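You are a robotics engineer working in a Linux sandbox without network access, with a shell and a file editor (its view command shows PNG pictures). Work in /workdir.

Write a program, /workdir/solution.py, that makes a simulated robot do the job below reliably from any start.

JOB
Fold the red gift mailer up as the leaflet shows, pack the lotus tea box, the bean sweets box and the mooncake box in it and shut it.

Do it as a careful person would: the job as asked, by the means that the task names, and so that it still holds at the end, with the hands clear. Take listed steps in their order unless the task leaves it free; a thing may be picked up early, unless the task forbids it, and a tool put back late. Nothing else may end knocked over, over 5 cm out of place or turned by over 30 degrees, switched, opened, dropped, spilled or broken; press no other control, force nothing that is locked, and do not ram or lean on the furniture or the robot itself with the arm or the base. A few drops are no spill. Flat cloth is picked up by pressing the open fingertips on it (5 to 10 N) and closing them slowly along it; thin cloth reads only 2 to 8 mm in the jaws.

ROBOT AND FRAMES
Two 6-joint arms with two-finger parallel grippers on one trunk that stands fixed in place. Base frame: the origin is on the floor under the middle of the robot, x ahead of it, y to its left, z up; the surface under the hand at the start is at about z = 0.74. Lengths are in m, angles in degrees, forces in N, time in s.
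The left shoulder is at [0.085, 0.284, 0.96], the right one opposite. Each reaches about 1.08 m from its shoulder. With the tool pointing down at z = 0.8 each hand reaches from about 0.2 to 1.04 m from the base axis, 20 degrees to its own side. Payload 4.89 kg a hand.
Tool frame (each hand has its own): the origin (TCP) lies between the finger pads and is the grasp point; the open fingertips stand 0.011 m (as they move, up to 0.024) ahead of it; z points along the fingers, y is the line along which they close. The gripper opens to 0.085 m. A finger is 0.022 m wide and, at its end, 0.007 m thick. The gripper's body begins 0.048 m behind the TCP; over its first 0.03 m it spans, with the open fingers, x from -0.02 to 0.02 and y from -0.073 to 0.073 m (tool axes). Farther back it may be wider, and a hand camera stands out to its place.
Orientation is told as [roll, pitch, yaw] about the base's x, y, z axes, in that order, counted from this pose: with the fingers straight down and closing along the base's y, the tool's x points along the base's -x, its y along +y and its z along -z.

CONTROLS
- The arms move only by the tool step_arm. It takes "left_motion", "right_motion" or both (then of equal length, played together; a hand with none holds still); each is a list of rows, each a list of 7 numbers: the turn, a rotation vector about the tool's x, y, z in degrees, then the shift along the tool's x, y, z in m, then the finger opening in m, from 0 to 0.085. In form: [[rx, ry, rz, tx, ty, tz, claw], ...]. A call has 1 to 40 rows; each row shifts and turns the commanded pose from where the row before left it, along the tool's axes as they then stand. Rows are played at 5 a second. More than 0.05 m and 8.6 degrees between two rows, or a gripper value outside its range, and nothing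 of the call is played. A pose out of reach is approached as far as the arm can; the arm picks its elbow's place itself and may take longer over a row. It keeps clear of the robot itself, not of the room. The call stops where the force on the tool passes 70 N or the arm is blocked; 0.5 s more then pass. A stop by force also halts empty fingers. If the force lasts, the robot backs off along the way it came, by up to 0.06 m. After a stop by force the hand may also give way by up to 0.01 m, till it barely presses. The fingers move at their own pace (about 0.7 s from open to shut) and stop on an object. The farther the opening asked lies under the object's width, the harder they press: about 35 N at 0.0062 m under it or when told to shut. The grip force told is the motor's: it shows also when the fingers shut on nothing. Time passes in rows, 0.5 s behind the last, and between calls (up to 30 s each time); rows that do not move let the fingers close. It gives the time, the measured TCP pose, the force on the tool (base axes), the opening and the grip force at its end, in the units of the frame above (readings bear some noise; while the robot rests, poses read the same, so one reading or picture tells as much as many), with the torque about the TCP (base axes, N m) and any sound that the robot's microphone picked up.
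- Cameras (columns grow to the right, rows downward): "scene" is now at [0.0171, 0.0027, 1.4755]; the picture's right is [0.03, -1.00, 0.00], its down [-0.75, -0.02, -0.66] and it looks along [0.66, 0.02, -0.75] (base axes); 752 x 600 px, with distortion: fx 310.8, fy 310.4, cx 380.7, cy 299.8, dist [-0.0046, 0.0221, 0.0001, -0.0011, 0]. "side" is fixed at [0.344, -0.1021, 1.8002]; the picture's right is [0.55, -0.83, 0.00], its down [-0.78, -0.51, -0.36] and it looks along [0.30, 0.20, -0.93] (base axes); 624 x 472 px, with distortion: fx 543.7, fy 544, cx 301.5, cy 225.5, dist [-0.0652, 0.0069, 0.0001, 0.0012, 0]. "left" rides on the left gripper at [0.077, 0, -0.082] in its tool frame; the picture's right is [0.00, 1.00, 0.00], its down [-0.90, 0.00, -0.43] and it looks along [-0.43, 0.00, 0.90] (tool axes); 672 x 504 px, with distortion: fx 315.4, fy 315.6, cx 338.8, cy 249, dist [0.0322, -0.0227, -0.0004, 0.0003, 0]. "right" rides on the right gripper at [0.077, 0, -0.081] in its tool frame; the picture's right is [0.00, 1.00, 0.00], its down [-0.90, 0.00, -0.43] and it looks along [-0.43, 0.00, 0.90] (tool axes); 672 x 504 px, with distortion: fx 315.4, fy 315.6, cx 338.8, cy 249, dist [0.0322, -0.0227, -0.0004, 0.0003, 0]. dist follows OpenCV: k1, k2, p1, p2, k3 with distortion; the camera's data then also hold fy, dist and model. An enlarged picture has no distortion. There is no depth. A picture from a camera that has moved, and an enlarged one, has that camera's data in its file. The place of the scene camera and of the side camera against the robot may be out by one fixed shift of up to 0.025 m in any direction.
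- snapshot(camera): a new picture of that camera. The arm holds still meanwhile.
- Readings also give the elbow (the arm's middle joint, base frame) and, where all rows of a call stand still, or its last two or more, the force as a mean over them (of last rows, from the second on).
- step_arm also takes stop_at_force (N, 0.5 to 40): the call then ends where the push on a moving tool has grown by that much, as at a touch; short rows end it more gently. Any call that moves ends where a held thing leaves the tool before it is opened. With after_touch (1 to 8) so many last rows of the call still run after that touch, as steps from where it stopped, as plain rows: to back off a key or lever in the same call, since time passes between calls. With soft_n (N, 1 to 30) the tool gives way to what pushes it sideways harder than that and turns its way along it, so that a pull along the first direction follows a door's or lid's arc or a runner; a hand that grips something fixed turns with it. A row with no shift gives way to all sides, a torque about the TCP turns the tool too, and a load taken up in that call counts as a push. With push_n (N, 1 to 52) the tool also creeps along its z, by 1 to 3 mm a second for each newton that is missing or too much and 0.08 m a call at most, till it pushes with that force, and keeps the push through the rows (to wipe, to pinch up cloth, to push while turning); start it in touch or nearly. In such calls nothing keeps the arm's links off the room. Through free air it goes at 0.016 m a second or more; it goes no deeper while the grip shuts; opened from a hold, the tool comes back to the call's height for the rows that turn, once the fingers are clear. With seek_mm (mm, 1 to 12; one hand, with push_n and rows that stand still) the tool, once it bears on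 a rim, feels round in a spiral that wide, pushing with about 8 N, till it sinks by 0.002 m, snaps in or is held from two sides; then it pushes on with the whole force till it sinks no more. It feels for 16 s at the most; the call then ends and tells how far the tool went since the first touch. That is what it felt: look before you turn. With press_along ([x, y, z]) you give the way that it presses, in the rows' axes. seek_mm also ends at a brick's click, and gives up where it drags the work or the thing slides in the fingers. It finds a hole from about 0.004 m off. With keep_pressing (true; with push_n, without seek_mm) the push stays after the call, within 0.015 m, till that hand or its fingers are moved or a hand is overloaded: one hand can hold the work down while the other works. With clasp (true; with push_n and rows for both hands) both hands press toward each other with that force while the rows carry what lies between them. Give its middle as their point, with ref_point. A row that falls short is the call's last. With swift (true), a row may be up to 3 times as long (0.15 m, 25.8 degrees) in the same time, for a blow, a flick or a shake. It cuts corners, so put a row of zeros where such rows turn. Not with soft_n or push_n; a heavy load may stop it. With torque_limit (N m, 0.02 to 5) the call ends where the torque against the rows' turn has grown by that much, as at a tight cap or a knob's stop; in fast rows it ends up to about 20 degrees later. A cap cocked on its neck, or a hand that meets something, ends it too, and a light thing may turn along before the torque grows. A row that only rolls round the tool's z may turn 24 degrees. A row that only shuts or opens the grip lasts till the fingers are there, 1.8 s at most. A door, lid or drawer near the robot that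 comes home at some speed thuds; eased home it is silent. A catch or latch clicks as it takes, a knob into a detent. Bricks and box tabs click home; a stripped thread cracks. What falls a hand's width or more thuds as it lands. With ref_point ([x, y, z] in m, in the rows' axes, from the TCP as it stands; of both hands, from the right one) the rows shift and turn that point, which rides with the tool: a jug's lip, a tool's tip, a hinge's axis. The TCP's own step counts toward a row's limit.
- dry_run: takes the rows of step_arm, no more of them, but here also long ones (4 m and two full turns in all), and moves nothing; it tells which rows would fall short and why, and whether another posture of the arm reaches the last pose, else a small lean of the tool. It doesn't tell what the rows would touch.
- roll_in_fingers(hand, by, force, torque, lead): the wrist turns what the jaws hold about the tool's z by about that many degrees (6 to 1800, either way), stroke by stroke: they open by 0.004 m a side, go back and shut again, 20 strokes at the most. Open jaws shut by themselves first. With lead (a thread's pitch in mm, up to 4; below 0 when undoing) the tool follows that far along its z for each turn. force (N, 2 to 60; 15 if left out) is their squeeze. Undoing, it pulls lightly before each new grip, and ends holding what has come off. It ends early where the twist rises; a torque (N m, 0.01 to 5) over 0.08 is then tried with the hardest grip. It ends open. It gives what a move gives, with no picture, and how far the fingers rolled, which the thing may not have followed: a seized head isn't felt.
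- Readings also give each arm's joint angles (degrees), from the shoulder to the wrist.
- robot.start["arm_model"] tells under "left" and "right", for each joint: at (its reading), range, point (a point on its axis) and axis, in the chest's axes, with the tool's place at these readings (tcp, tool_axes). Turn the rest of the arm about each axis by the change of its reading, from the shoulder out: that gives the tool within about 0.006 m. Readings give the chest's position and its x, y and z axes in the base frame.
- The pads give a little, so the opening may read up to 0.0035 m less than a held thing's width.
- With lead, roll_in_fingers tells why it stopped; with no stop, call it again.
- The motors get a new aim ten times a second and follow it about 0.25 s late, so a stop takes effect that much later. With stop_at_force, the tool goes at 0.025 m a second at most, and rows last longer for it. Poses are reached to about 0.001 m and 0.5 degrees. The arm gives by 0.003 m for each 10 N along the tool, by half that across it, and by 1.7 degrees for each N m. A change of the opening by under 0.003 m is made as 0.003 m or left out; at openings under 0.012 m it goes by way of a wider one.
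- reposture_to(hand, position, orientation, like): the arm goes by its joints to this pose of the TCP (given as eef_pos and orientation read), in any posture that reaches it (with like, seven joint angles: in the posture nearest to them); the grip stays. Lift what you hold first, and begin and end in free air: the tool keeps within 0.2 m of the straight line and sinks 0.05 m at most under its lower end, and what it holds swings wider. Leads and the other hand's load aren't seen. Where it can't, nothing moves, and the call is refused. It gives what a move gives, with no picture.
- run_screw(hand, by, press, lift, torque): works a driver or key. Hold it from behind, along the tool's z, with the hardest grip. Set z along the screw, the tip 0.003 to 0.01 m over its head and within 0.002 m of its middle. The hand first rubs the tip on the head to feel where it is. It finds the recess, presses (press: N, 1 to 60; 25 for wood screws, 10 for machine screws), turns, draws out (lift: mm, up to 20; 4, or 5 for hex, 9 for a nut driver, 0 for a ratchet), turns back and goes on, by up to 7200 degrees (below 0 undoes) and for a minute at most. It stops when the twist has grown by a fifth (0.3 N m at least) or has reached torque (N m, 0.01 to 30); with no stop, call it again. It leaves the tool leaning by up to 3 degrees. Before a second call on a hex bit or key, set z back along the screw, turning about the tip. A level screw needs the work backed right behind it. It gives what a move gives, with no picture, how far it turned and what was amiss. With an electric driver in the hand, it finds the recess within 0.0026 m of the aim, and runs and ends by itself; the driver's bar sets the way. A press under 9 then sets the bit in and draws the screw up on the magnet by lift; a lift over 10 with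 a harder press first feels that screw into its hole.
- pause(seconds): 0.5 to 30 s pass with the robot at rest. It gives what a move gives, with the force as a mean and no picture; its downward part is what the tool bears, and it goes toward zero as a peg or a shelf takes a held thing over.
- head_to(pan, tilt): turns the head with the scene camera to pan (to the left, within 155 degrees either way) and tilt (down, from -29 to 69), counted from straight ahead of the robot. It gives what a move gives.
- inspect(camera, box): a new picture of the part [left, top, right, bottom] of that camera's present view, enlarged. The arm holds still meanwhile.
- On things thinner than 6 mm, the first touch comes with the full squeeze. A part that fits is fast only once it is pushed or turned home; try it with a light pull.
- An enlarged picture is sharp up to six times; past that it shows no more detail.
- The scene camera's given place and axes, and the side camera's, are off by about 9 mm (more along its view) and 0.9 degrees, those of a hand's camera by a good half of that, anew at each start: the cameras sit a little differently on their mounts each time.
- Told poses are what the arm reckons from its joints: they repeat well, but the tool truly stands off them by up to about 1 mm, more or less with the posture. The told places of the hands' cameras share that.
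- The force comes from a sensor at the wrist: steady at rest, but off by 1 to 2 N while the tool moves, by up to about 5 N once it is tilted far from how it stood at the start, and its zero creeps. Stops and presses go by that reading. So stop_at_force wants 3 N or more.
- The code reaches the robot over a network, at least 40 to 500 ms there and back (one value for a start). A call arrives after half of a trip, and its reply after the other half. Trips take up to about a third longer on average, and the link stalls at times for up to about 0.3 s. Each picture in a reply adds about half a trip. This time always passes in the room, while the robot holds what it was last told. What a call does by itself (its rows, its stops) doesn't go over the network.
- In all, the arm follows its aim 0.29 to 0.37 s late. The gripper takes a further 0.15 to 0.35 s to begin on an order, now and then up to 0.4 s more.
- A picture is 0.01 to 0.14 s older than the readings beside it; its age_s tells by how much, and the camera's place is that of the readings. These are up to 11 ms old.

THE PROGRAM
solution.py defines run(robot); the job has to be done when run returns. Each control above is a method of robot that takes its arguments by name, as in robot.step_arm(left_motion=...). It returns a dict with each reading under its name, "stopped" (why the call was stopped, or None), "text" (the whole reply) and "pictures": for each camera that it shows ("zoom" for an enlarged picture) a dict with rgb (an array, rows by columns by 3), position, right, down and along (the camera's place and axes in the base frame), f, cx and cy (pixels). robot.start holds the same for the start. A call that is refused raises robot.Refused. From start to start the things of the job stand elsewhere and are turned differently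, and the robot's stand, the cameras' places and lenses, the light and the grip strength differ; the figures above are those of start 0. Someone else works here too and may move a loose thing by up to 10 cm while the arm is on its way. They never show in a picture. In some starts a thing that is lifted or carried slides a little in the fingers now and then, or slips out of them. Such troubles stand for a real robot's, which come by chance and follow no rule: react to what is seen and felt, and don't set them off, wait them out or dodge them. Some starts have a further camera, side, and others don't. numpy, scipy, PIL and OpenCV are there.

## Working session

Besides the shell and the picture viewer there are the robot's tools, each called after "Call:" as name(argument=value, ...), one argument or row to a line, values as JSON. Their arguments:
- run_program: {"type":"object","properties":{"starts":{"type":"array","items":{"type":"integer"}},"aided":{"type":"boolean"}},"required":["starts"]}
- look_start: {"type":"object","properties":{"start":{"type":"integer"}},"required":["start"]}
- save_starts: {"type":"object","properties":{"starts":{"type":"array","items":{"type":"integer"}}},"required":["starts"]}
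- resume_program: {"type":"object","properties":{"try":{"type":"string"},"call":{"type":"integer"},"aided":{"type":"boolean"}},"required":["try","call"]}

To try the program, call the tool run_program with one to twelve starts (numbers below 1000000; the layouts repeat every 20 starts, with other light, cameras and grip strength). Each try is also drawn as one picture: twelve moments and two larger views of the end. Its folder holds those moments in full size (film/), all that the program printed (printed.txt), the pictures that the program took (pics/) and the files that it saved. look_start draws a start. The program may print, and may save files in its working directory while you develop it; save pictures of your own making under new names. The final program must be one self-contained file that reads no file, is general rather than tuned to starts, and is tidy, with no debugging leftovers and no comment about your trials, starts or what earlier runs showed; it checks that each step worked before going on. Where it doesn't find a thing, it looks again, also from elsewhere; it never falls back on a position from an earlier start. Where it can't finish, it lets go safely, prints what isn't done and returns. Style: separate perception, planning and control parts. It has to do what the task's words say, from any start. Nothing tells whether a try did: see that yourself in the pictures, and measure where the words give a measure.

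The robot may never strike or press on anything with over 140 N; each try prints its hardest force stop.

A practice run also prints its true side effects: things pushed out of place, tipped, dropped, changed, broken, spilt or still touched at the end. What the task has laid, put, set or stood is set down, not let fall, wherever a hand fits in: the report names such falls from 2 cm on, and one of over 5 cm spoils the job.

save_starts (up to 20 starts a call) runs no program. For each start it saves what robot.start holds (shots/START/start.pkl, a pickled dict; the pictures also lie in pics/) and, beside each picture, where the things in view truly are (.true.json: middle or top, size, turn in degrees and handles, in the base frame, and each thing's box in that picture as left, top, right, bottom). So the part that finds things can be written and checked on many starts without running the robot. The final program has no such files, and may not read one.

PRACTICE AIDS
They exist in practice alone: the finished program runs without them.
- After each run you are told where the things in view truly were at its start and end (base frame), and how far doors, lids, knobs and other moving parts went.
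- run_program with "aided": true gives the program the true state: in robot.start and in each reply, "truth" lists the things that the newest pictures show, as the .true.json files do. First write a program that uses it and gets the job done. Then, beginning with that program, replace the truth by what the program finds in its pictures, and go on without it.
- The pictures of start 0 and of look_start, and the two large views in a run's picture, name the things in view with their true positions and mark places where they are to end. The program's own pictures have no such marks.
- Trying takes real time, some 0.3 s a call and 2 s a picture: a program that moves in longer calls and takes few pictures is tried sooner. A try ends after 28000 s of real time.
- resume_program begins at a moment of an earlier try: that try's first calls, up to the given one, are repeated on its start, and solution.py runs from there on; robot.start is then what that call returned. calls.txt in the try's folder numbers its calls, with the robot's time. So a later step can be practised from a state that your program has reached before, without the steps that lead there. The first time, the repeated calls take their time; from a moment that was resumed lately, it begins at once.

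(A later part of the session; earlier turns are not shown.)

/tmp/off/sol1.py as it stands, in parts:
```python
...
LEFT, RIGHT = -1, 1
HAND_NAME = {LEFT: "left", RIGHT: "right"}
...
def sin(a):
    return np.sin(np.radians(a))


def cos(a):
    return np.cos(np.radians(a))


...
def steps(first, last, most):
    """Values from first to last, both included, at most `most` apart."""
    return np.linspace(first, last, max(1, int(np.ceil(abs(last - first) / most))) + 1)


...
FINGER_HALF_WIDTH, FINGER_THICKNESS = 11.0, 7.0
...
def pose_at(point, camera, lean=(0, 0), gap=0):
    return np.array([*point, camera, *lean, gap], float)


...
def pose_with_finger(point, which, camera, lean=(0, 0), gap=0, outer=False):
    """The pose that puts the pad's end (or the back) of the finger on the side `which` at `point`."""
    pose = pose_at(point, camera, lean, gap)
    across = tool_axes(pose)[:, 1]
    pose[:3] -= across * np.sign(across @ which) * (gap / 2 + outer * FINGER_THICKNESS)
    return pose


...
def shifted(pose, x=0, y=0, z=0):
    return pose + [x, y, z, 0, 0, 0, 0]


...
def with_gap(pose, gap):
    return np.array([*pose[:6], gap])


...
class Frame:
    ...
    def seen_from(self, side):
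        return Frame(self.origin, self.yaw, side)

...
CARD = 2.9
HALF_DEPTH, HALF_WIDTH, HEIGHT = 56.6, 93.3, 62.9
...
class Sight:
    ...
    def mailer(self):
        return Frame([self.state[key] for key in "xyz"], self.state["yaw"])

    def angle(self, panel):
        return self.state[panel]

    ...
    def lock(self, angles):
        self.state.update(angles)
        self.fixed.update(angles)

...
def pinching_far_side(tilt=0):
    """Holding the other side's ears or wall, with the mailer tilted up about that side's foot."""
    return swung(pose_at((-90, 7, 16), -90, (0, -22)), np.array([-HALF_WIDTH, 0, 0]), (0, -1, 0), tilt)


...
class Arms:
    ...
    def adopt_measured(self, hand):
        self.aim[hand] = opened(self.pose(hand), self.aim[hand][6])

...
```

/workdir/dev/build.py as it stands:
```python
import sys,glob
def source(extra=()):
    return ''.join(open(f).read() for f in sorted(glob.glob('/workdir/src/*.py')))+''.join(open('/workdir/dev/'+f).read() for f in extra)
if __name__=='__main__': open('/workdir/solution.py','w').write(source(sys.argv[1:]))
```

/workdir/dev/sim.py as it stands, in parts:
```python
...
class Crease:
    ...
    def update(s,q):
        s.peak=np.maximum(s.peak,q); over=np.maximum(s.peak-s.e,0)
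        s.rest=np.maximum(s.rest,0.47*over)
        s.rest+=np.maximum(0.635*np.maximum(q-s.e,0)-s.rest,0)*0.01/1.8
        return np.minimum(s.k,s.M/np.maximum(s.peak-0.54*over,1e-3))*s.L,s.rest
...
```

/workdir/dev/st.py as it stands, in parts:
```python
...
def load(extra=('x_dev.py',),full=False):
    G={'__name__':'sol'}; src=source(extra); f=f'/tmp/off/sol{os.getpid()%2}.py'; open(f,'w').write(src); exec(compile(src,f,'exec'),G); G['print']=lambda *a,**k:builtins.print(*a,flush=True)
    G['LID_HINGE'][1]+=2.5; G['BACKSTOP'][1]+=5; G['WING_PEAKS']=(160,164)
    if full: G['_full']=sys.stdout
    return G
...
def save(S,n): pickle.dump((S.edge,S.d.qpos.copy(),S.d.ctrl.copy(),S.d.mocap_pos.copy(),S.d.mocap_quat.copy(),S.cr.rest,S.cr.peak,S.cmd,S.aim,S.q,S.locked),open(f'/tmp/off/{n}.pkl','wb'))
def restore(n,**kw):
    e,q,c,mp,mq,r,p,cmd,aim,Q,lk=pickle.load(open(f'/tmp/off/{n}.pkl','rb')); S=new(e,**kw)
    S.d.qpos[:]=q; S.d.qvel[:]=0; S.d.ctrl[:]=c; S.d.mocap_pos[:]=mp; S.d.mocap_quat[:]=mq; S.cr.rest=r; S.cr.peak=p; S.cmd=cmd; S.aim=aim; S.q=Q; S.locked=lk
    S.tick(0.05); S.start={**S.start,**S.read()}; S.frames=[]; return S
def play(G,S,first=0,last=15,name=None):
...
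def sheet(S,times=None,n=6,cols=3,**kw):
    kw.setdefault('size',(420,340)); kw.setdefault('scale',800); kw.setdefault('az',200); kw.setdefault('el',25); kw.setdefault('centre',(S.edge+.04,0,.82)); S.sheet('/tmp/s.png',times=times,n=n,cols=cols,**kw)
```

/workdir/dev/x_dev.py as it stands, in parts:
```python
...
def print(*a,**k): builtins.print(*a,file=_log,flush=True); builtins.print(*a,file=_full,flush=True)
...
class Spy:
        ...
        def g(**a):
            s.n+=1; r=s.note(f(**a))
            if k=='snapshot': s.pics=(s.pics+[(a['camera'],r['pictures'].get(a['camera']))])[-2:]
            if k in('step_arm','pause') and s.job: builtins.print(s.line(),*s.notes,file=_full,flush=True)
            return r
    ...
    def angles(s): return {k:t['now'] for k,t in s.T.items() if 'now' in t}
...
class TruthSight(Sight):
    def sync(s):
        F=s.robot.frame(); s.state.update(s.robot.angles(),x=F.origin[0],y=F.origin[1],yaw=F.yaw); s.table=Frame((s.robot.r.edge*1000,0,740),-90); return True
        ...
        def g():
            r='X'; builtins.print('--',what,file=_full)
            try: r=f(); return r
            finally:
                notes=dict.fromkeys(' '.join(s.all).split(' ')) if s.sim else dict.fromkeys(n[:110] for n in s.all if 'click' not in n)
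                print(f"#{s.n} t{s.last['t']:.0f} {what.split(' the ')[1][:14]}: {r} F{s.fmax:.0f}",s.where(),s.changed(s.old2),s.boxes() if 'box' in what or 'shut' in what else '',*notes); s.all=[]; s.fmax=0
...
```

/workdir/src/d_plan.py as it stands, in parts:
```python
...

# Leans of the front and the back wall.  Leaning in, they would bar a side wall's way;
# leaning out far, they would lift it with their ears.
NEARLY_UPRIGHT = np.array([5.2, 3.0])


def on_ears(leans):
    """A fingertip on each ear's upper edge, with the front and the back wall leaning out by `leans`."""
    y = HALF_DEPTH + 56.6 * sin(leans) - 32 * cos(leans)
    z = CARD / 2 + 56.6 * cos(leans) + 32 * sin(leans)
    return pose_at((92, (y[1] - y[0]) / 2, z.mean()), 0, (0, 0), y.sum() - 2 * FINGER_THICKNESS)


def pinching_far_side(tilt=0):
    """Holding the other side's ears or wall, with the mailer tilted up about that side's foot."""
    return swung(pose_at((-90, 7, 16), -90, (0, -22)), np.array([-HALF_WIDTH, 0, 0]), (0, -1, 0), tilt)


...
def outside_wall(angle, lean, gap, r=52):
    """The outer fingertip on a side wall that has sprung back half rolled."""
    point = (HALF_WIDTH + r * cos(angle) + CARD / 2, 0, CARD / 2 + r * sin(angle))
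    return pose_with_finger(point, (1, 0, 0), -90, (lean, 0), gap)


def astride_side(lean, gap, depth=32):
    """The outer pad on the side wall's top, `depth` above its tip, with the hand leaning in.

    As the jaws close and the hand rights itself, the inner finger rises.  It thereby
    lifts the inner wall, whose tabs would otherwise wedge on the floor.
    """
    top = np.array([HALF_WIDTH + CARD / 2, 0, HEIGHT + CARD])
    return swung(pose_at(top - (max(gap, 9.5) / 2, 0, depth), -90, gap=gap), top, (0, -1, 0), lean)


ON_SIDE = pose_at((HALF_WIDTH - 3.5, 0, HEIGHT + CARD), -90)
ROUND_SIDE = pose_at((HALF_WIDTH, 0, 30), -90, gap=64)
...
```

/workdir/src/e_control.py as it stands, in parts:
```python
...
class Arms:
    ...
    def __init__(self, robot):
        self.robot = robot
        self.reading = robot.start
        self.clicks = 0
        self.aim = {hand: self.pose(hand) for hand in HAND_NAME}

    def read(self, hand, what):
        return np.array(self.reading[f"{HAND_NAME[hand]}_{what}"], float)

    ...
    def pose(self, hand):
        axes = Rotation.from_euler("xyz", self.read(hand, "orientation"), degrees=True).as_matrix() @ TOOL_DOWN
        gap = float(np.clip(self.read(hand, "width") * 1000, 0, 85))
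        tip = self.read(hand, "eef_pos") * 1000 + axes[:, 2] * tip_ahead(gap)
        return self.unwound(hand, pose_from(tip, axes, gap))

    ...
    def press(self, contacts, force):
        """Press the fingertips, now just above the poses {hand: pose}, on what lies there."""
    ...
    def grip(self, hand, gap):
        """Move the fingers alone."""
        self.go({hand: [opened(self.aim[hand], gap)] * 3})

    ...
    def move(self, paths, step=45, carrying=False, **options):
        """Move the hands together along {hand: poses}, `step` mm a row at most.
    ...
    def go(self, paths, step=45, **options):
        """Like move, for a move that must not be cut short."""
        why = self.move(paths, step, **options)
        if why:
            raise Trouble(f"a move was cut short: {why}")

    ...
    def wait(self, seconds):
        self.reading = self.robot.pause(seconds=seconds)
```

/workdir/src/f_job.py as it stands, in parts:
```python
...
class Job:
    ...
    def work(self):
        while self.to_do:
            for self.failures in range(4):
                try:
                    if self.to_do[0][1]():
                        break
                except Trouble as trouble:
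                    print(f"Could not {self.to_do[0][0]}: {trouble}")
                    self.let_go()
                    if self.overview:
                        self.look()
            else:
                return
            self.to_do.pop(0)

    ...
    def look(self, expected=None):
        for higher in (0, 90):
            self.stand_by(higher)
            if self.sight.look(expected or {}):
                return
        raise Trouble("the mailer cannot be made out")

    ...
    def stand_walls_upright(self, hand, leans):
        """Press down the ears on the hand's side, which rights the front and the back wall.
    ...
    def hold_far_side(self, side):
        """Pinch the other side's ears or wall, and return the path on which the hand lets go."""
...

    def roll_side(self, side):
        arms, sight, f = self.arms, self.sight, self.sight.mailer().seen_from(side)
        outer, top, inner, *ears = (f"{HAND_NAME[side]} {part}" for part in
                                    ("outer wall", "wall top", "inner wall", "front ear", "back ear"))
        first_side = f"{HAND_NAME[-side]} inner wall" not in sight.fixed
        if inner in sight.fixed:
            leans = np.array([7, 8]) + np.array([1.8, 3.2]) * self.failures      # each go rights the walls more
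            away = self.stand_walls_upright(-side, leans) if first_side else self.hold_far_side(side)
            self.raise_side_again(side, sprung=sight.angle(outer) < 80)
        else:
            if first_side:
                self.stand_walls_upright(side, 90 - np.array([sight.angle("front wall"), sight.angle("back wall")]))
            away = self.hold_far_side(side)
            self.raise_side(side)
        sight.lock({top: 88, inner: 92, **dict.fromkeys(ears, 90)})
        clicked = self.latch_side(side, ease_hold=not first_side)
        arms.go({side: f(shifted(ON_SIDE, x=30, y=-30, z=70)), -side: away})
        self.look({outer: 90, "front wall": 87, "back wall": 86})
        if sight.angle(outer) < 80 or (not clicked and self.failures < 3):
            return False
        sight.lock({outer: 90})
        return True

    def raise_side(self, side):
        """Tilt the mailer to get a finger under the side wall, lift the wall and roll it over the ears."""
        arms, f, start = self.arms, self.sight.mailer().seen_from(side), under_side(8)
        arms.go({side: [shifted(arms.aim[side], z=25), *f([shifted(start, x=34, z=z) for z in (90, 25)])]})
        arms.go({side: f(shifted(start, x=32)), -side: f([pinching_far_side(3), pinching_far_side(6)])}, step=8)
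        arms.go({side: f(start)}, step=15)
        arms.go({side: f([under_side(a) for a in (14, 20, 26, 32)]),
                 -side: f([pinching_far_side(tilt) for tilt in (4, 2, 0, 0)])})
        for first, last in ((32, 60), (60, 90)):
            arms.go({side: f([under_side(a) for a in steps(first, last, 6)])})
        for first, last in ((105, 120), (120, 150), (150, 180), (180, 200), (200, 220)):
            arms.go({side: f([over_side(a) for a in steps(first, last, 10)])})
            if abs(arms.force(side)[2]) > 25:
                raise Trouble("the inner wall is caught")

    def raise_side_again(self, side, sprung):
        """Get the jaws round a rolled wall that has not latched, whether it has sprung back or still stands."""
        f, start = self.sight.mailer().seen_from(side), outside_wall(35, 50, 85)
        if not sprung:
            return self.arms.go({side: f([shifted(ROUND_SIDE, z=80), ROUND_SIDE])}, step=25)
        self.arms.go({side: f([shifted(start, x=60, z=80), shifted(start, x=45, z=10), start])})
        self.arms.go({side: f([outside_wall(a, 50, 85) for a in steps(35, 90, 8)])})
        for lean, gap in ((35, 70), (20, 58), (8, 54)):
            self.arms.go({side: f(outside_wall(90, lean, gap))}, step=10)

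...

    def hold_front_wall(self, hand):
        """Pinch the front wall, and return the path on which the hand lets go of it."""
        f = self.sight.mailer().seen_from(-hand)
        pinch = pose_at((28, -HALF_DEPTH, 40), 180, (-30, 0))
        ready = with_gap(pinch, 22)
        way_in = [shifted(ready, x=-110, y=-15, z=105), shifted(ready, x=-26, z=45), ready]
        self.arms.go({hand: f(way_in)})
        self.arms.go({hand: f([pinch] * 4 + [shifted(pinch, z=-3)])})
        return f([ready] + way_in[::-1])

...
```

```bash
cd /workdir; python3 - <<'E'
p='src/d_plan.py'; s=open(p).read()
a=s.index("def on_ears"); b=s.index("def pinching_far_side")
s=s[:a]+'''def on_ears(leans):
    """A fingertip low on each ear's sloping edge, with the front and the back wall leaning out by `leans`."""
    along, up = 44, 49.9
    y = HALF_DEPTH + up * sin(leans) - along * cos(leans)
    z = CARD / 2 + up * cos(leans) + along * sin(leans)
    return pose_at((94, (y[1] - y[0]) / 2, z.mean()), 0, (0, 0), y.sum() - 2 * FINGER_THICKNESS)


'''+s[b:]
s=s.replace("NEARLY_UPRIGHT = np.array([5.2, 3.0])","NEARLY_UPRIGHT = np.array([7.6, 3.6])")
s=s.replace('''def astride_side(''','''def on_wall_top(rise=0):
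    """The upper pad on a side wall's top, while the lower fingertip keeps that wall upright."""
    return pose_with_finger((HALF_WIDTH - 9.5, 0, HEIGHT + CARD - 1 + rise), (-1, 0, 0), -90, (65, 0), 27)


def astride_side(''')
open(p,'w').write(s)
p='src/f_job.py'; s=open(p).read()
a=s.index("    def roll_side"); b=s.index("    def raise_side(self")
s=s[:a]+'''    def roll_side(self, side):
        arms, sight, f = self.arms, self.sight, self.sight.mailer().seen_from(side)
        outer, top, inner, *ears = (f"{HAND_NAME[side]} {part}" for part in
                                    ("outer wall", "wall top", "inner wall", "front ear", "back ear"))
        first_side = f"{HAND_NAME[-side]} outer wall" not in sight.fixed
        if sight.angle(inner):
            leans = np.array([9, 8]) + np.array([1.8, 3.2]) * self.failures      # each go rights the walls more
            away = self.stand_walls_upright(-side, leans) if first_side else self.hold_far_side(side)
            self.raise_side_again(side)
        else:
            if first_side:
                self.stand_walls_upright(side, RESTING_LEANS)
            away = self.hold_far_side(side)
            self.raise_side(side)
        sight.state.update({top: 88, inner: 92})
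        self.latch_side(side, ease_hold=not first_side)
        arms.go({side: f(shifted(ON_SIDE, x=30, y=-30, z=70)), -side: away})
        if arms.clicks:
            sight.lock({outer: 90, top: 88, inner: 92, **dict.fromkeys(ears, 90)})
            self.look({"front wall": 87, "back wall": 86})
        else:
            self.look({outer: 50, top: 45, inner: 70})
        return arms.clicks > 0

'''+s[b:]
a=s.index("    def raise_side_again"); b=s.index("    def hold_front_wall")
s=s[:a]+'''    def raise_side_again(self, side):
        """Stand up a rolled wall that has not latched, crease its top afresh and get the jaws round it."""
        arms, f, start = self.arms, self.sight.mailer().seen_from(side), outside_wall(35, 50, 85)
        arms.go({side: f([shifted(start, x=60, z=80), shifted(start, x=45, z=10), start])})
        arms.go({side: f([outside_wall(a, 50, 85) for a in steps(35, 90, 8)])})
        arms.go({side: f([outside_wall(90, 58, 55), on_wall_top(12)])}, step=10)
        arms.press({side: f(on_wall_top())}, 26)
        arms.wait(4)
        arms.go({side: f([on_wall_top(12), outside_wall(90, 58, 55)])}, step=10)
        for lean, gap in ((35, 70), (20, 58), (8, 54)):
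            arms.go({side: f(outside_wall(90, lean, gap))}, step=10)

    def latch_side(self, side, ease_hold):
        """Close the jaws on the double wall and press it down till its two tabs click into the floor."""
        arms, f = self.arms, self.sight.mailer().seen_from(side)
        for lean, closed in ((15, 12.5), (20, 12.5), (24, 13.5), (20, 14.5)):
            for share, gap in ((0.5, 52), (1, 29 + lean), (1, 20 + lean), (0.65, 25), (0.25, 17), (0, 8)):
                arms.go({side: f(astride_side(share * lean, gap))}, step=8)
            if arms.pose(side)[6] < closed:
                break
        if ease_hold:
            arms.grip(-side, 13)     # lets the front wall settle out of the way
        self.work_tabs_in(side)
        arms.grip(side, 30)
        arms.go({side: f([ROUND_SIDE, shifted(ROUND_SIDE, z=65)])}, step=25)
        for force in (15, 24, 33):
            arms.go({side: f([shifted(ON_SIDE, z=z) for z in (29, 4)])})
            arms.press({side: f(ON_SIDE)}, force)
            arms.go({side: f(shifted(ON_SIDE, z=29))})
            if arms.clicks >= 2:
                break

    def work_tabs_in(self, side):
        """Squeeze the double wall lower and lower down, which brings its tabs over their slots."""
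        arms, f = self.arms, self.sight.mailer().seen_from(side)
        loose = max(arms.pose(side)[6] + 2.5, 14)
        for gap, depth in ((loose, 32), (loose, 46), (5, 46), (13, 47), (13, 54), (5, 54), (14, 55)):
            arms.move({side: f([astride_side(0, gap, depth)] * 2)}, step=8)

'''+s[b:]
s=s.replace('''        while self.to_do:
            for self.failures''','''        while self.to_do:
            self.arms.clicks = 0
            for self.failures''')
open(p,'w').write(s)
p='src/d_plan.py'; s=open(p).read()
s=s.replace("# Leans of the front and the back wall.  Leaning in,","RESTING_LEANS = np.array([14.7, 17.0])      # of the front and the back wall, once they have sprung back\n# Leans of the front and the back wall.  Leaning in,")
open(p,'w').write(s)
p='src/e_control.py'; s=open(p).read()
s=s.replace("        self.clicks = 0\n","        self.clicks = 0          # heard during the step in hand\n")
open(p,'w').write(s)
E
cat > dev/x7.py <<'E'
def tune(J):
    global NEARLY_UPRIGHT
    mode={56:1,57:1,59:1,61:2,62:2,63:3,1:1,2:2,3:3}.get(SID,0); print('  calib mode',mode)
    real=J.stand_walls_upright; n=[0]; keep=NEARLY_UPRIGHT.copy()
    def stand(hand,leans):
        global NEARLY_UPRIGHT
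        n[0]+=1
        if n[0]==1 and mode in(1,2): NEARLY_UPRIGHT=np.array([(12.+SID%2*2,11.+SID%2*2),(1.5,3.)][mode-1])
        r=real(hand,leans); NEARLY_UPRIGHT=keep; return r
    J.stand_walls_upright=stand
    latch=J.latch_side; m=[0]
    def spoilt(side,ease_hold):
        if mode!=3 or side!=LEFT or m[0]: return latch(side,ease_hold)
        m[0]=1; f=J.sight.mailer().seen_from(side)
        J.arms.go({side:f([ROUND_SIDE,shifted(ROUND_SIDE,z=65)])},step=25)
    J.latch_side=spoilt
    if len(J.to_do)==15: J.to_do=J.to_do[:8]
E
cat > /tmp/a10.py <<'E'
import sys; sys.path.insert(0,'/workdir/dev')
from st import *
G=load(('x_dev.py','x7.py'),full=len(sys.argv)>2); G['SID']=int(sys.argv[1]); S=restore('L15_6')
dj=G['devjob']
def d2(S):
    J=dj(S); todo=J.to_do; G['tune'](J); J.to_do=todo; return J
G['devjob']=d2; play(G,S,6,8)
E
python3 /tmp/a10.py 0 | cut -c1-200;  python3 /tmp/a10.py 1 full | cut -c1-170 | awk '/^-- roll the right/{c++} c==2' | head -40; python3 /tmp/a10.py 3 | cut -c1-200
```

```text
  calib mode 0
#49 t73 right wall ove: True F41 @590,-0,-90 fw85 bw85 rfe90 rbe90 row90 rwt90 riw90  NEAR rcpl/lid:5 rcpl/rlw:5 rdrv/lid:4 rdrv/rlw:3 rcpl/lid:4 rcpl/rlw:2 rdrv/lid:3 rdrv/rlw:2 rcpl/rlw:1 rcpl/lid:3
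#93 t135 left wall over: True F45 @578,0,-95 lfe90 lbe90 low90 lwt90 liw90  sound: click
-- roll the right wall over its ears
#50 t78 L -94,-0,67.4 F0,0,0 w32 @590,-1,-90 
#51 t79 L -94,-1,58.8 F-1,-0,11 w31 @590,-1,-91 bw76
#52 t80 L -94,-2,57.7 F-1,0,12 w28 @590,-1,-91 fw82 bw78 lfe81
#53 t81 L -94,-1,56.7 F-1,1,12 w25 @590,-1,-91 bw80
#54 t82 L -94,-1,55.8 F-1,1,9 w23 @589,-1,-90 fw85
#55 t83 L -94,-1,54.9 F-1,0,12 w21 @589,-1,-90 fw87 bw83 NEAR ldrv/lid:5 ldrv/llw:5 lcpl/lid:5 lcpl/llw:4
#56 t85 L -94,-1,54.8 F-1,0,11 w21 | R 109,2,63.4 F0,-0,0 w85 @589,-1,-90 lbe79 NEAR ldrv/lid:4 ldrv/llw:3 lcpl/lid:4 lcpl/llw:2
#57 t88 L -94,-1,54.7 F-1,-0,11 w21 | R 67,1,86.2 F2,0,0 w85 @589,-1,-90 rfe90 rbe90 row90 NEAR ldrv/lid:3 ldrv/llw:2 lcpl/lid:3 lcpl/llw:1
#58 t91 L -90,-1,54.7 F-1,0,11 w21 | R 94,1,64.2 F2,-0,0 w27 @589,3,-90 row84 lfe85 lbe83 NEAR ldrv/lid:1 ldrv/llw:1 lcpl/lid:0 lcpl/llw:0
#59 t92 L -90,-0,54.8 F-0,1,13 w21 | R 94,1,50.7 F1,-0,28 w31 @589,3,-90 bw85 lid2 rbe88 row82 rwt62 riw61 TOUCH lcpl/lid:0.3 lcpl/llw:0.2 NEAR ldrv/lid:1 lcpl/lid:0 lcpl
#60 t96 L -90,-0,54.6 F-1,-0,8 w21 | R 94,1,50.5 F0,-1,27 w31 @588,3,-90 rwt55 riw69 lbe80 TOUCH lcpl/lid:0.3 lcpl/llw:0.2
#61 t99 L -90,-0,54.6 F-1,0,11 w21 | R 85,1,76.6 F2,0,0 w55 @589,3,-90 tilt4 rfe88 row78 rwt36 riw66 lfe89 lbe84 low4 TOUCH lcpl/lid:0.8 lcpl/llw:0.2 NEAR ldrv/lid:1 ldrv
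#62 t100 L -90,-0,54.6 F-1,0,11 w21 | R 71,1,73.4 F2,0,0 w70 @589,3,-90 tilt4  TOUCH lcpl/lid:0.8 NEAR ldrv/lid:1 ldrv/llw:1 lcpl/lid:0 lcpl/llw:0
#63 t102 L -90,-0,54.6 F-1,-0,10 w21 | R 73,1,63.5 F2,0,-0 w58 @588,3,-90 tilt4 rwt39 riw71 TOUCH lcpl/lid:0.4 NEAR ldrv/lid:1 ldrv/llw:1 lcpl/llw:0 lcpl/lid:0
#64 t103 L -90,-0,54.6 F-1,-0,10 w21 | R 73,1,57.4 F1,0,-0 w54 @588,3,-90 tilt4 rwt44 riw78 TOUCH lcpl/lid:0.8 NEAR ldrv/lid:1 ldrv/llw:1 lcpl/lid:0 lcpl/llw:0
#65 t104 L -90,-0,54.3 F-1,-0,10 w21 | R 77,1,30.8 F0,-0,1 w52 @589,3,-90 fw89 row86 rwt51 riw89 lfe83 lbe79 low0 TOUCH lcpl/lid:0.8 lcpl/llw:0.3 NEAR ldrv/lid:1 ldrv/llw
#66 t106 L -90,-0,54.3 F-1,-0,10 w21 | R 85,1,29.7 F-2,-0,0 w44 @589,3,-90 row88 rwt55 riw98 TOUCH lcpl/lid:0.5 lcpl/llw:0.3 NEAR ldrv/lid:1 ldrv/llw:1 lcpl/lid:0 lcpl/ll
#67 t106 L -91,-0,54.2 F-0,-0,9 w21 | R 88,1,30.3 F-3,0,-0 w35 @588,2,-90 rwt57 riw103 lbe77 TOUCH lcpl/lid:0.4 lcpl/llw:0.4 NEAR ldrv/lid:1 ldrv/llw:1 lcpl/lid:0 lcpl/ll
#68 t108 L -92,-0,54.2 F-0,0,9 w21 | R 88,1,32.4 F-2,-0,-0 w25 @589,1,-90 rwt59 riw106 lfe80 TOUCH lcpl/llw:1.3 lcpl/lid:1.0 NEAR ldrv/lid:1 ldrv/llw:1 lcpl/lid:0 lcpl/ll
#69 t108 L -93,-0,54.2 F-1,0,9 w21 | R 88,1,33.6 F-2,0,-0 w17 @588,-0,-90 rwt61 riw109 lbe75 TOUCH lcpl/llw:0.5 lcpl/lid:0.3 NEAR ldrv/llw:1 lcpl/lid:0 lcpl/llw:0
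#70 t109 L -94,-0,54.1 F-1,0,9 w21 | R 90,1,33.6 F-2,-0,-1 w9 @589,-1,-90 row90 rwt63 riw117 TOUCH lcpl/llw:0.4 NEAR ldrv/lid:1 ldrv/llw:1 lcpl/lid:0 lcpl/llw:0
#71 t110 L -96,-0,53.9 F-1,-0,8 w21 | R 87,1,33.8 F4,0,0 w15 @589,-2,-90 rfe90 rbe90 rwt61 riw109 lfe76 lbe73 TOUCH lcpl/llw:0.6 NEAR ldrv/lid:3 ldrv/llw:1 lcpl/llw:0 lcp
#72 t112 L -95,-1,54.0 F-1,-0,9 w21 | R 87,1,20.7 F2,-0,2 w15 @588,-2,-90 rwt64 TOUCH lcpl/llw:0.3 NEAR ldrv/lid:3 ldrv/llw:1 lcpl/lid:4 lcpl/llw:0
#73 t113 L -93,-1,54.3 F-1,0,10 w21 | R 90,1,20.4 F-2,-0,3 w9 @589,0,-90 riw117 lfe79 lbe75 TOUCH lcpl/llw:0.3 NEAR ldrv/lid:1 ldrv/llw:1 lcpl/lid:2 lcpl/llw:0
#74 t114 L -93,-1,54.2 F-1,0,9 w21 | R 88,1,19.0 F-2,-0,0 w13 @589,-0,-90 riw111 TOUCH lcpl/llw:0.3 NEAR ldrv/lid:1 ldrv/llw:1 lcpl/lid:2 lcpl/llw:0
#75 t115 L -93,-1,54.2 F-1,0,9 w21 | R 89,1,12.3 F-1,-0,0 w13 @589,-0,-90  TOUCH lcpl/llw:0.2 NEAR ldrv/lid:1 ldrv/llw:1 lcpl/llw:0
#76 t116 L -93,-1,54.3 F-1,0,9 w21 | R 90,1,12.2 F-1,-1,2 w9 @589,0,-90 riw117 TOUCH lcpl/llw:0.2 NEAR ldrv/lid:1 ldrv/llw:1 lcpl/lid:1 lcpl/llw:0
#77 t118 L -93,-1,54.2 F-1,0,9 w21 | R 88,1,10.9 F-2,0,0 w14 @588,-0,-90 riw111 TOUCH lcpl/llw:0.3 NEAR ldrv/lid:1 ldrv/llw:1 lcpl/lid:2 lcpl/llw:0
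#78 t119 L -93,-1,54.1 F-0,0,9 w21 | R 87,1,11.4 F-2,-0,-0 w30 @589,-0,-90 rwt61 riw106 TOUCH lcpl/llw:0.4 NEAR ldrv/lid:2 ldrv/llw:1 lcpl/lid:2 lcpl/llw:0
#79 t121 L -96,-1,53.7 F-1,-0,7 w21 | R 91,1,95.3 F-0,-0,0 w64 @589,-3,-90 rfe87 rbe83 row50 rwt36 riw67 lfe74 lbe71 TOUCH lcpl/llw:0.5 NEAR ldrv/lid:2 ldrv/llw:1 lcpl/li
#80 t124 L -96,-1,53.6 F-1,-0,7 w21 | R 87,1,69.8 F0,-0,0 @589,-3,-90 row48 rwt42 riw77 TOUCH lcpl/llw:0.6 NEAR ldrv/lid:4 ldrv/llw:1 lcpl/lid:5 lcpl/llw:0
#81 t125 L -96,-0,53.8 F0,1,7 w21 | R 87,1,67.0 F-2,0,25 @589,-4,-90 bw87 lid-1 rbe87 row50 rwt37 riw84 lbe73 TOUCH lcpl/llw:1.1 NEAR ldrv/lid:4 ldrv/llw:1 lcpl/lid:5 lcp
#82 t126 L -96,-0,53.7 F-0,0,7 w21 | R 87,1,67.2 F-1,0,13 @589,-4,-90 rbe90 rwt40 riw81 TOUCH lcpl/llw:1.4 NEAR ldrv/lid:4 ldrv/llw:1 lcpl/lid:5 lcpl/llw:0
#83 t126 L -96,-1,53.6 F-0,0,7 w21 | R 87,1,95.0 F0,0,0 @589,-4,-90 rbe84 rwt36 riw67 TOUCH lcpl/llw:0.7 NEAR ldrv/lid:4 ldrv/llw:1 lcpl/lid:5 lcpl/llw:0
#84 t128 L -96,-1,53.6 F-1,-0,7 w21 | R 87,1,70.0 F0,0,1 @589,-4,-90 row48 rwt42 riw77 TOUCH lcpl/llw:1.2 NEAR ldrv/lid:4 lcpl/lid:5 lcpl/llw:0 ldrv/llw:1
#85 t129 L -96,-1,53.9 F0,-0,6 w22 | R 87,1,66.8 F-2,-0,35 @589,-4,-90 fw91 rfe89 rbe91 row50 rwt36 riw85 lbe75 TOUCH lcpl/llw:1.4 NEAR ldrv/lid:4 ldrv/llw:1 lcpl/lid:5 l
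#86 t130 L -96,-1,54.1 F1,-0,10 w21 | R 87,1,66.7 F1,-0,24 @589,-4,-90 rbe94 rwt38 riw82 lfe77 lbe77 TOUCH lcpl/llw:1.4 NEAR ldrv/lid:4 ldrv/llw:1 lcpl/lid:5 lcpl/llw:0
#87 t131 L -96,-1,53.9 F-0,-0,8 w21 | R 87,-0,95.1 F-0,-0,-0 @589,-4,-90 rfe87 rbe84 rwt36 riw67 TOUCH lcpl/llw:0.8 NEAR ldrv/lid:4 ldrv/llw:1 lcpl/lid:5 lcpl/llw:0
#88 t132 L -97,-1,53.9 F-0,0,8 w21 | R 87,0,70.1 F-0,0,0 @589,-4,-90 row48 rwt42 riw77 TOUCH lcpl/llw:0.8 NEAR ldrv/lid:4 ldrv/llw:1 lcpl/lid:5 lcpl/llw:0
  calib mode 3
#49 t73 right wall ove: True F41 @590,-0,-90 fw85 bw85 rfe90 rbe90 row90 rwt90 riw90  NEAR rcpl/lid:5 rcpl/rlw:5 rdrv/lid:4 rdrv/rlw:3 rcpl/lid:4 rcpl/rlw:2 rdrv/lid:3 rdrv/rlw:2 rcpl/rlw:1 rcpl/lid:3
#66 t103 left wall over: False F4 @590,-1,-90 low49 lwt47 liw16  
#108 t167 left wall over: True F42 @591,-1,-90 lfe90 lbe90 low90 lwt90 liw90  sound: click
```

```bash
cd /workdir; python3 - <<'E'
p='src/f_job.py'; s=open(p).read()
s=s.replace('''            leans = np.array([9, 8]) + np.array([1.8, 3.2]) * self.failures      # each go rights the walls more
            away = self.stand_walls_upright(-side, leans) if first_side else self.hold_far_side(side)
''','''            away = self.hold_far_side(side)
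            if first_side:
                self.pull_ears_down(-side, 6 if sight.angle(outer) < 75 else 3)
''')
s=s.replace('''    def roll_side(self, side):''','''    def pull_ears_down(self, hand, by):
        """Draw the pinched ears down, which rights the front and the back wall by about a degree a millimetre."""
        goal = self.arms.pose(hand)[2] - by
        for _ in range(5):
            missing = self.arms.pose(hand)[2] - goal
            if missing < 0.5 or self.arms.force(hand)[2] > 35:
                break
            self.arms.go({hand: shifted(self.arms.aim[hand], z=-missing)}, step=2)
        self.arms.adopt_measured(hand)
        self.arms.go({hand: self.arms.aim[hand]})

    def roll_side(self, side):''')
s=s.replace('''        arms.go({side: f([outside_wall(90, 58, 55), on_wall_top(12)])}, step=10)
''','''        for pose in (outside_wall(90, 55, 68), outside_wall(90, 60, 50), on_wall_top(12)):
            arms.go({side: f(pose)}, step=4)
''')
s=s.replace('''        arms.go({side: f([on_wall_top(12), outside_wall(90, 58, 55)])}, step=10)
        for lean, gap in ((35, 70), (20, 58), (8, 54)):''','''        arms.go({side: f(on_wall_top(12))}, step=10)
        for lean, gap in ((50, 48), (35, 64), (20, 58), (8, 54)):''')
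open(p,'w').write(s)
E
python3 /tmp/a10.py 1 full | cut -c1-150 | sed 's/ NEAR.*//' | awk '/^-- roll the right/{c++} c==2' | head -36
```

```text
-- roll the right wall over its ears
#50 t77 L -90,7,16.6 F0,0,0 w30 @590,-1,-90 
#51 t78 L -90,7,16.6 F-0,-0,0 w3 @590,-2,-90 lfe90 lbe90
#52 t80 L -90,7,12.4 F1,-0,8 w3 @590,-2,-90 fw83 bw78
#53 t81 L -90,7,10.7 F-1,-0,8 w3 @590,-2,-90 bw80
#54 t82 L -90,7,10.1 F0,1,4 w3 @590,-1,-90 fw85
#55 t84 L -90,7,9.5 F-0,0,3 w3 | R 109,0,63.7 F-0,-0,-0 w85 @590,-1,-90 
#56 t86 L -90,7,9.2 F-2,0,1 w3 | R 68,0,85.8 F2,-0,1 w85 @590,-1,-90 rfe89 rbe89 row89
#57 t88 L -90,7,9.1 F-2,-0,1 w3 | R 76,1,81.4 F2,0,-0 w68 @589,-1,-90 
#58 t89 L -90,7,9.0 F-2,-0,1 w3 | R 83,1,74.9 F2,0,1 w50 @589,-0,-90 
#59 t91 L -90,7,9.0 F-2,-0,1 w3 | R 90,0,64.6 F2,0,1 w27 @589,-1,-90 
#60 t93 L -90,7,8.8 F-3,-0,-0 w3 | R 92,0,51.6 F5,-0,32 w30 @589,-0,-90 bw82 row85 rwt66 riw59
#61 t97 L -90,7,8.8 F-3,-1,0 w3 | R 92,0,50.6 F7,-0,26 w31 @590,0,-90 row83 rwt62
#62 t98 L -89,7,9.3 F-4,-1,2 w4 | R 93,0,63.7 F4,1,-2 w29 @589,1,-90 tilt2 fw87 rwt41 riw80 lfe92 lbe92
#63 t99 L -90,7,9.0 F-2,-0,1 w3 | R 80,-0,71.6 F2,-0,-1 w48 @590,-1,-90 tilt1 row87 rwt36 riw66
#64 t100 L -90,7,9.0 F-2,-0,1 w3 | R 70,-0,71.7 F2,-0,-2 w64 @589,-1,-90 tilt1 
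#65 t102 L -90,8,8.9 F-2,0,1 w3 | R 68,0,62.9 F2,-0,-1 w58 @589,-1,-90 tilt1 lfe90
#66 t103 L -90,8,9.0 F-2,0,1 w3 | R 69,1,57.2 F2,-0,-1 w54 @589,-1,-90 tilt1 rwt38 riw69 lbe90
#67 t104 L -90,7,8.5 F-1,-0,-1 w3 | R 74,1,31.2 F1,-0,2 w52 @589,-1,-90 tilt1 row89 rwt50 riw87
#68 t106 L -90,7,8.5 F-1,0,-1 w3 | R 82,0,29.6 F1,-0,0 w44 @589,-1,-90 tilt1 rwt55 riw96
#69 t107 L -90,7,8.6 F-1,0,-0 w3 | R 86,0,30.8 F1,0,-0 w35 @589,-1,-90 rwt57 riw101
#70 t108 L -90,7,8.5 F-1,0,-1 w3 | R 88,0,32.4 F1,-1,-0 w26 @589,-1,-90 riw107
#71 t108 L -90,7,8.5 F-1,0,-1 w3 | R 88,0,33.3 F1,-0,0 w18 @589,-1,-90 riw111
#72 t110 L -90,7,8.6 F-1,-0,0 w3 | R 90,-0,34.0 F1,-0,0 w9 @589,-1,-90 rwt61 riw118
#73 t111 L -90,7,8.4 F-1,0,-1 w3 | R 88,0,33.7 F1,-0,0 w15 @590,-1,-90 rbe91 riw110
#74 t112 L -90,7,8.4 F-1,0,-1 w3 | R 88,1,20.8 F1,-0,3 w15 @590,-1,-90 
#75 t113 L -90,7,8.4 F-1,0,-2 w3 | R 90,0,20.7 F1,-0,1 w9 @589,-1,-90 riw118
#76 t114 L -90,7,8.3 F-1,0,-1 w3 | R 88,1,19.7 F1,-0,3 w14 @590,-1,-90 rwt63 riw112
#77 t115 L -90,7,8.4 F-0,-0,-1 w3 | R 88,-0,12.6 F1,0,2 w14 @589,-1,-90 
#78 t117 L -90,7,8.4 F-1,-0,-1 w3 | R 90,-0,12.4 F1,0,4 w9 @590,-1,-90 riw118
#79 t118 L -90,7,8.4 F-1,0,-1 w3 | R 88,-0,11.7 F1,-0,3 w14 @590,-1,-90 fw85 riw112
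#80 t119 L -90,7,8.5 F1,-0,-1 w3 | R 87,-0,11.7 F-1,-0,1 w30 @590,-2,-90 rbe89 rwt61 riw105
#81 t121 L -90,7,8.6 F-0,0,-1 w3 | R 93,-0,94.6 F0,-0,-0 w64 @590,-1,-90 rfe83 rbe82 row50 rwt36 riw68
#82 t124 L -90,7,8.6 F-0,-0,-0 w3 | R 89,-0,70.3 F-1,-0,2 @590,-1,-90 rwt41 riw77
#83 t125 L -90,7,8.4 F1,0,-1 w3 | R 87,-0,68.3 F-4,-1,29 @590,-2,-90 rbe89 rwt36 riw83
#84 t126 L -90,7,8.4 F1,-0,-1 w3 | R 88,-0,68.3 F-1,-0,15 @590,-2,-90 rwt39 riw80
```

```bash
cd /workdir; python3 - <<'E'
p='src/f_job.py'; s=open(p).read()
s=s.replace("self.pull_ears_down(-side, 6 if sight.angle(outer) < 75 else 3)","self.pull_ears_down(-side, 9 if sight.angle(outer) < 75 else 3)")
s=s.replace("            self.raise_side_again(side)\n","            self.raise_side_again(side)\n")
s=s.replace('''        arms.press({side: f(on_wall_top())}, 26)
        arms.wait(4)
''','''        arms.press({side: f(on_wall_top())}, 26)
        arms.grip(-side, 15)
        arms.press({side: f(on_wall_top())}, 26)
        arms.go({-side: f(with_gap(pinching_far_side(), 15))})
        arms.grip(-side, 0)
        arms.wait(2)
''')
open(p,'w').write(s)
E
python3 /tmp/a10.py 1 full | cut -c1-150 | sed 's/ NEAR.*//' | awk '/^-- roll the right/{c++} c==2' | head -36
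```

```text
-- roll the right wall over its ears
#50 t77 L -90,7,16.6 F0,0,0 w30 @590,-1,-90 
#51 t78 L -90,7,16.6 F-0,-0,0 w3 @590,-2,-90 lfe90 lbe90
#52 t80 L -90,7,9.3 F1,-1,8 w3 @590,-2,-90 fw86 bw81
#53 t81 L -90,7,7.7 F-0,-0,8 w3 @590,-2,-90 
#54 t82 L -90,7,7.2 F0,1,5 w3 @590,-1,-90 bw83 rfe85
#55 t84 L -90,7,7.1 F-0,1,4 w3 | R 109,-0,63.7 F-0,-0,-0 w85 @590,-1,-90 
#56 t87 L -90,7,7.0 F-1,0,4 w3 | R 67,0,85.6 F2,-0,0 w85 @590,-1,-90 rfe90 rbe90 row90
#57 t88 L -89,7,7.0 F-3,-0,4 w3 | R 76,1,81.3 F2,0,-0 w68 @589,0,-90 row88
#58 t90 L -89,7,7.0 F-3,-0,4 w3 | R 84,1,74.9 F2,0,1 w50 @589,0,-90 
#59 t91 L -90,7,7.0 F-3,-0,4 w3 | R 91,0,64.5 F2,0,1 w27 @589,-0,-90 
#60 t93 L -90,7,7.2 F-3,-0,3 w3 | R 92,0,51.5 F5,0,31 w30 @589,-0,-90 row85 rwt67 riw59
#61 t94 L -89,7,7.2 F-1,-0,7 w15 | R 92,0,50.9 F5,0,30 w30 @590,0,-90 fw84 rfe88 rbe88 riw56 lfe85 lbe85
#62 t95 L -88,7,7.2 F-0,-0,8 w15 | R 92,0,50.8 F6,-0,27 w31 @590,0,-90 row83 rwt65
#63 t96 L -88,7,7.1 F-0,-0,4 w15 | R 92,0,49.7 F3,1,42 w32 @589,0,-90 rwt68 riw54
#64 t97 L -88,7,7.1 F0,-0,6 w15 | R 92,0,48.6 F2,1,52 w33 @589,1,-90 bw85 rwt70 riw52
#65 t98 L -88,7,14.1 F0,-0,1 w15 | R 93,0,47.8 F5,1,48 w33 @589,1,-90 tilt2 rwt72 low-2
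#66 t100 L -89,7,13.5 F-1,-0,-0 w3 | R 92,0,47.4 F4,0,40 w34 @589,0,-90 tilt2 rwt70 riw54 lfe90 lbe90
#67 t102 L -89,7,13.6 F-0,-0,4 w3 | R 92,0,47.1 F-10,1,28 w34 @589,0,-90 tilt2 rwt65 riw60
#68 t103 L -89,7,14.1 F-4,-1,2 w3 | R 93,0,64.0 F4,1,-3 w30 @590,2,-90 tilt2 row80 rwt38 riw86 lfe92 lbe92
#69 t104 L -90,7,13.6 F-2,0,1 w3 | R 81,-1,71.9 F2,0,-1 w48 @590,-0,-90 tilt1 row87 riw66
#70 t105 L -90,7,13.6 F-2,0,0 w3 | R 70,-0,71.7 F2,-0,-1 w64 @590,0,-90 tilt1 lfe90
#71 t107 L -90,8,13.6 F-2,0,1 w3 | R 69,-0,63.1 F2,0,-1 w58 @590,-0,-90 tilt1 lbe90
#72 t108 L -90,8,13.5 F-2,-0,1 w3 | R 70,0,57.3 F2,-0,-1 w54 @589,-0,-90 tilt1 rwt41 riw71
#73 t109 L -90,8,12.8 F-1,0,-2 w3 | R 74,1,31.0 F1,0,2 w52 @589,-0,-90 tilt1 row90 rwt52 riw87
#74 t111 L -90,8,12.9 F-1,0,-2 w3 | R 83,1,29.7 F1,-0,1 w44 @589,-0,-90 tilt2 bw83 rwt57 riw95
#75 t112 L -90,8,13.0 F-1,0,-1 w3 | R 87,1,31.1 F1,-0,1 w35 @589,-0,-90 tilt2 rwt59 riw101
#76 t112 L -90,8,13.0 F-1,0,-2 w3 | R 88,1,32.5 F1,-0,1 w26 @589,-0,-90 tilt2 rbe90 riw105
#77 t113 L -90,8,13.0 F-0,-1,-2 w3 | R 89,1,33.6 F0,1,1 w18 @588,-0,-90 tilt2 rwt62 riw109
#78 t114 L -90,8,13.1 F-0,-0,-1 w3 | R 90,1,33.8 F0,0,1 w9 @589,-0,-90 tilt2 rfe90 riw117
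#79 t116 L -90,8,13.0 F-1,-0,-1 w3 | R 88,1,34.2 F0,-0,1 w15 @589,-0,-90 tilt2 riw109
#80 t117 L -90,8,12.8 F-0,-0,-2 w3 | R 88,0,20.3 F1,-0,2 w14 @589,-0,-90 tilt1 rwt64
#81 t118 L -90,8,12.6 F-0,0,-3 w3 | R 90,0,20.0 F0,-0,2 w9 @589,-1,-90 tilt1 rwt62 riw118
#82 t119 L -90,7,12.7 F-0,-0,-2 w3 | R 89,0,19.4 F0,-0,2 w14 @589,-0,-90 tilt1 rwt64 riw111
#83 t120 L -90,7,12.7 F-1,0,-2 w3 | R 89,0,12.7 F1,-0,3 w14 @590,-0,-90 tilt1 fw82
#84 t122 L -90,7,12.5 F-0,-0,-3 w3 | R 90,0,12.5 F0,0,3 w9 @589,-0,-90 tilt1 riw117
```

```bash
cd /workdir; cat > /tmp/a13.py <<'E'
import sys; sys.path.insert(0,'/workdir/dev')
from st import *
G=load(('x_dev.py','x7.py')); G['SID']=1
globals().update({k:G[k] for k in 'pose_at shifted blend Frame HALF_DEPTH HALF_WIDTH HEIGHT CARD RIGHT LEFT opened outside_wall steps pose_with_finger with_gap pinching_far_side'.split()})
if not os.path.exists('/tmp/off/sprung.pkl'):
    S=restore('L15_6'); J=G['devjob'](S); todo=J.to_do; G['tune'](J); J.sight.sync(); J.roll_side(RIGHT); save(S,'sprung')
def trial(lean,gap,dx,force,pic=False):
    S=restore('sprung'); J=G['devjob'](S); J.sight.sync(); A=J.arms; f=J.sight.mailer(); side=RIGHT
    J.hold_far_side(side); J.pull_ears_down(-side,9); start=outside_wall(35,50,85)
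    A.go({side:f([shifted(start,x=60,z=80),shifted(start,x=45,z=10),start])}); A.go({side:f([outside_wall(a,50,85) for a in steps(35,90,8)])})
    top=lambda rise=0: pose_with_finger((HALF_WIDTH+dx,0,HEIGHT+CARD-1+rise),(-1,0,0),-90,(lean,0),gap)
    for pose in (outside_wall(90,55,68),outside_wall(90,60,50),top(12)): A.go({side:f(pose)},step=4)
    o=[]; g=lambda: o.append(' '.join(f'{J.robot.angles()[k]:.0f}' for k in('right outer wall','right wall top','right inner wall','front wall','back wall'))+f" F{A.force(side).round()}")
    g(); A.press({side:f(top())},force); g(); A.grip(-side,15); A.wait(2); g(); print(lean,gap,dx,force,' | '.join(o),flush=True)
    if pic: sheet(S,n=2,cols=2,times=[S.d.time-6,S.d.time-.3],size=(600,500),scale=2400,az=180,el=0,centre=(.59,-.08,.80))
for a in sys.argv[1:]: eval(f'trial({a})')
E
python3 /tmp/a13.py 65,27,-14,26 75,36,-14,26 75,40,-18,26 55,18,-14,26 2>&1 | cut -c1-200 | tail -4;  python3 /tmp/a13.py 65,27,-14,26,1 | tail -1
```

```text
65 27 -14 26 90 36 66 86 84 F[-0. -6.  2.] | 88 68 70 86 84 F[-0. -9. 33.] | 82 60 63 84 84 F[ 0.  0. 28.]
75 36 -14 26 91 36 66 86 84 F[ -0. -12.   8.] | 87 74 69 86 84 F[ -1. -14.  36.] | 88 83 62 84 84 F[-8. -0. 14.]
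75 40 -18 26 91 36 66 86 84 F[ -0. -16.  11.] | 88 73 69 86 84 F[ -0. -15.  35.] | 88 79 62 83 83 F[18. -6. 50.]
55 18 -14 26 90 36 66 86 84 F[-0. -5. -2.] | 90 61 68 86 84 F[-0. -7. 21.] | 88 56 71 80 79 F[-0. -6. 18.]
65 27 -14 26 90 36 66 86 84 F[-0. -6.  2.] | 88 68 70 86 84 F[-0. -9. 33.] | 82 60 63 84 84 F[ 0.  0. 28.]
```

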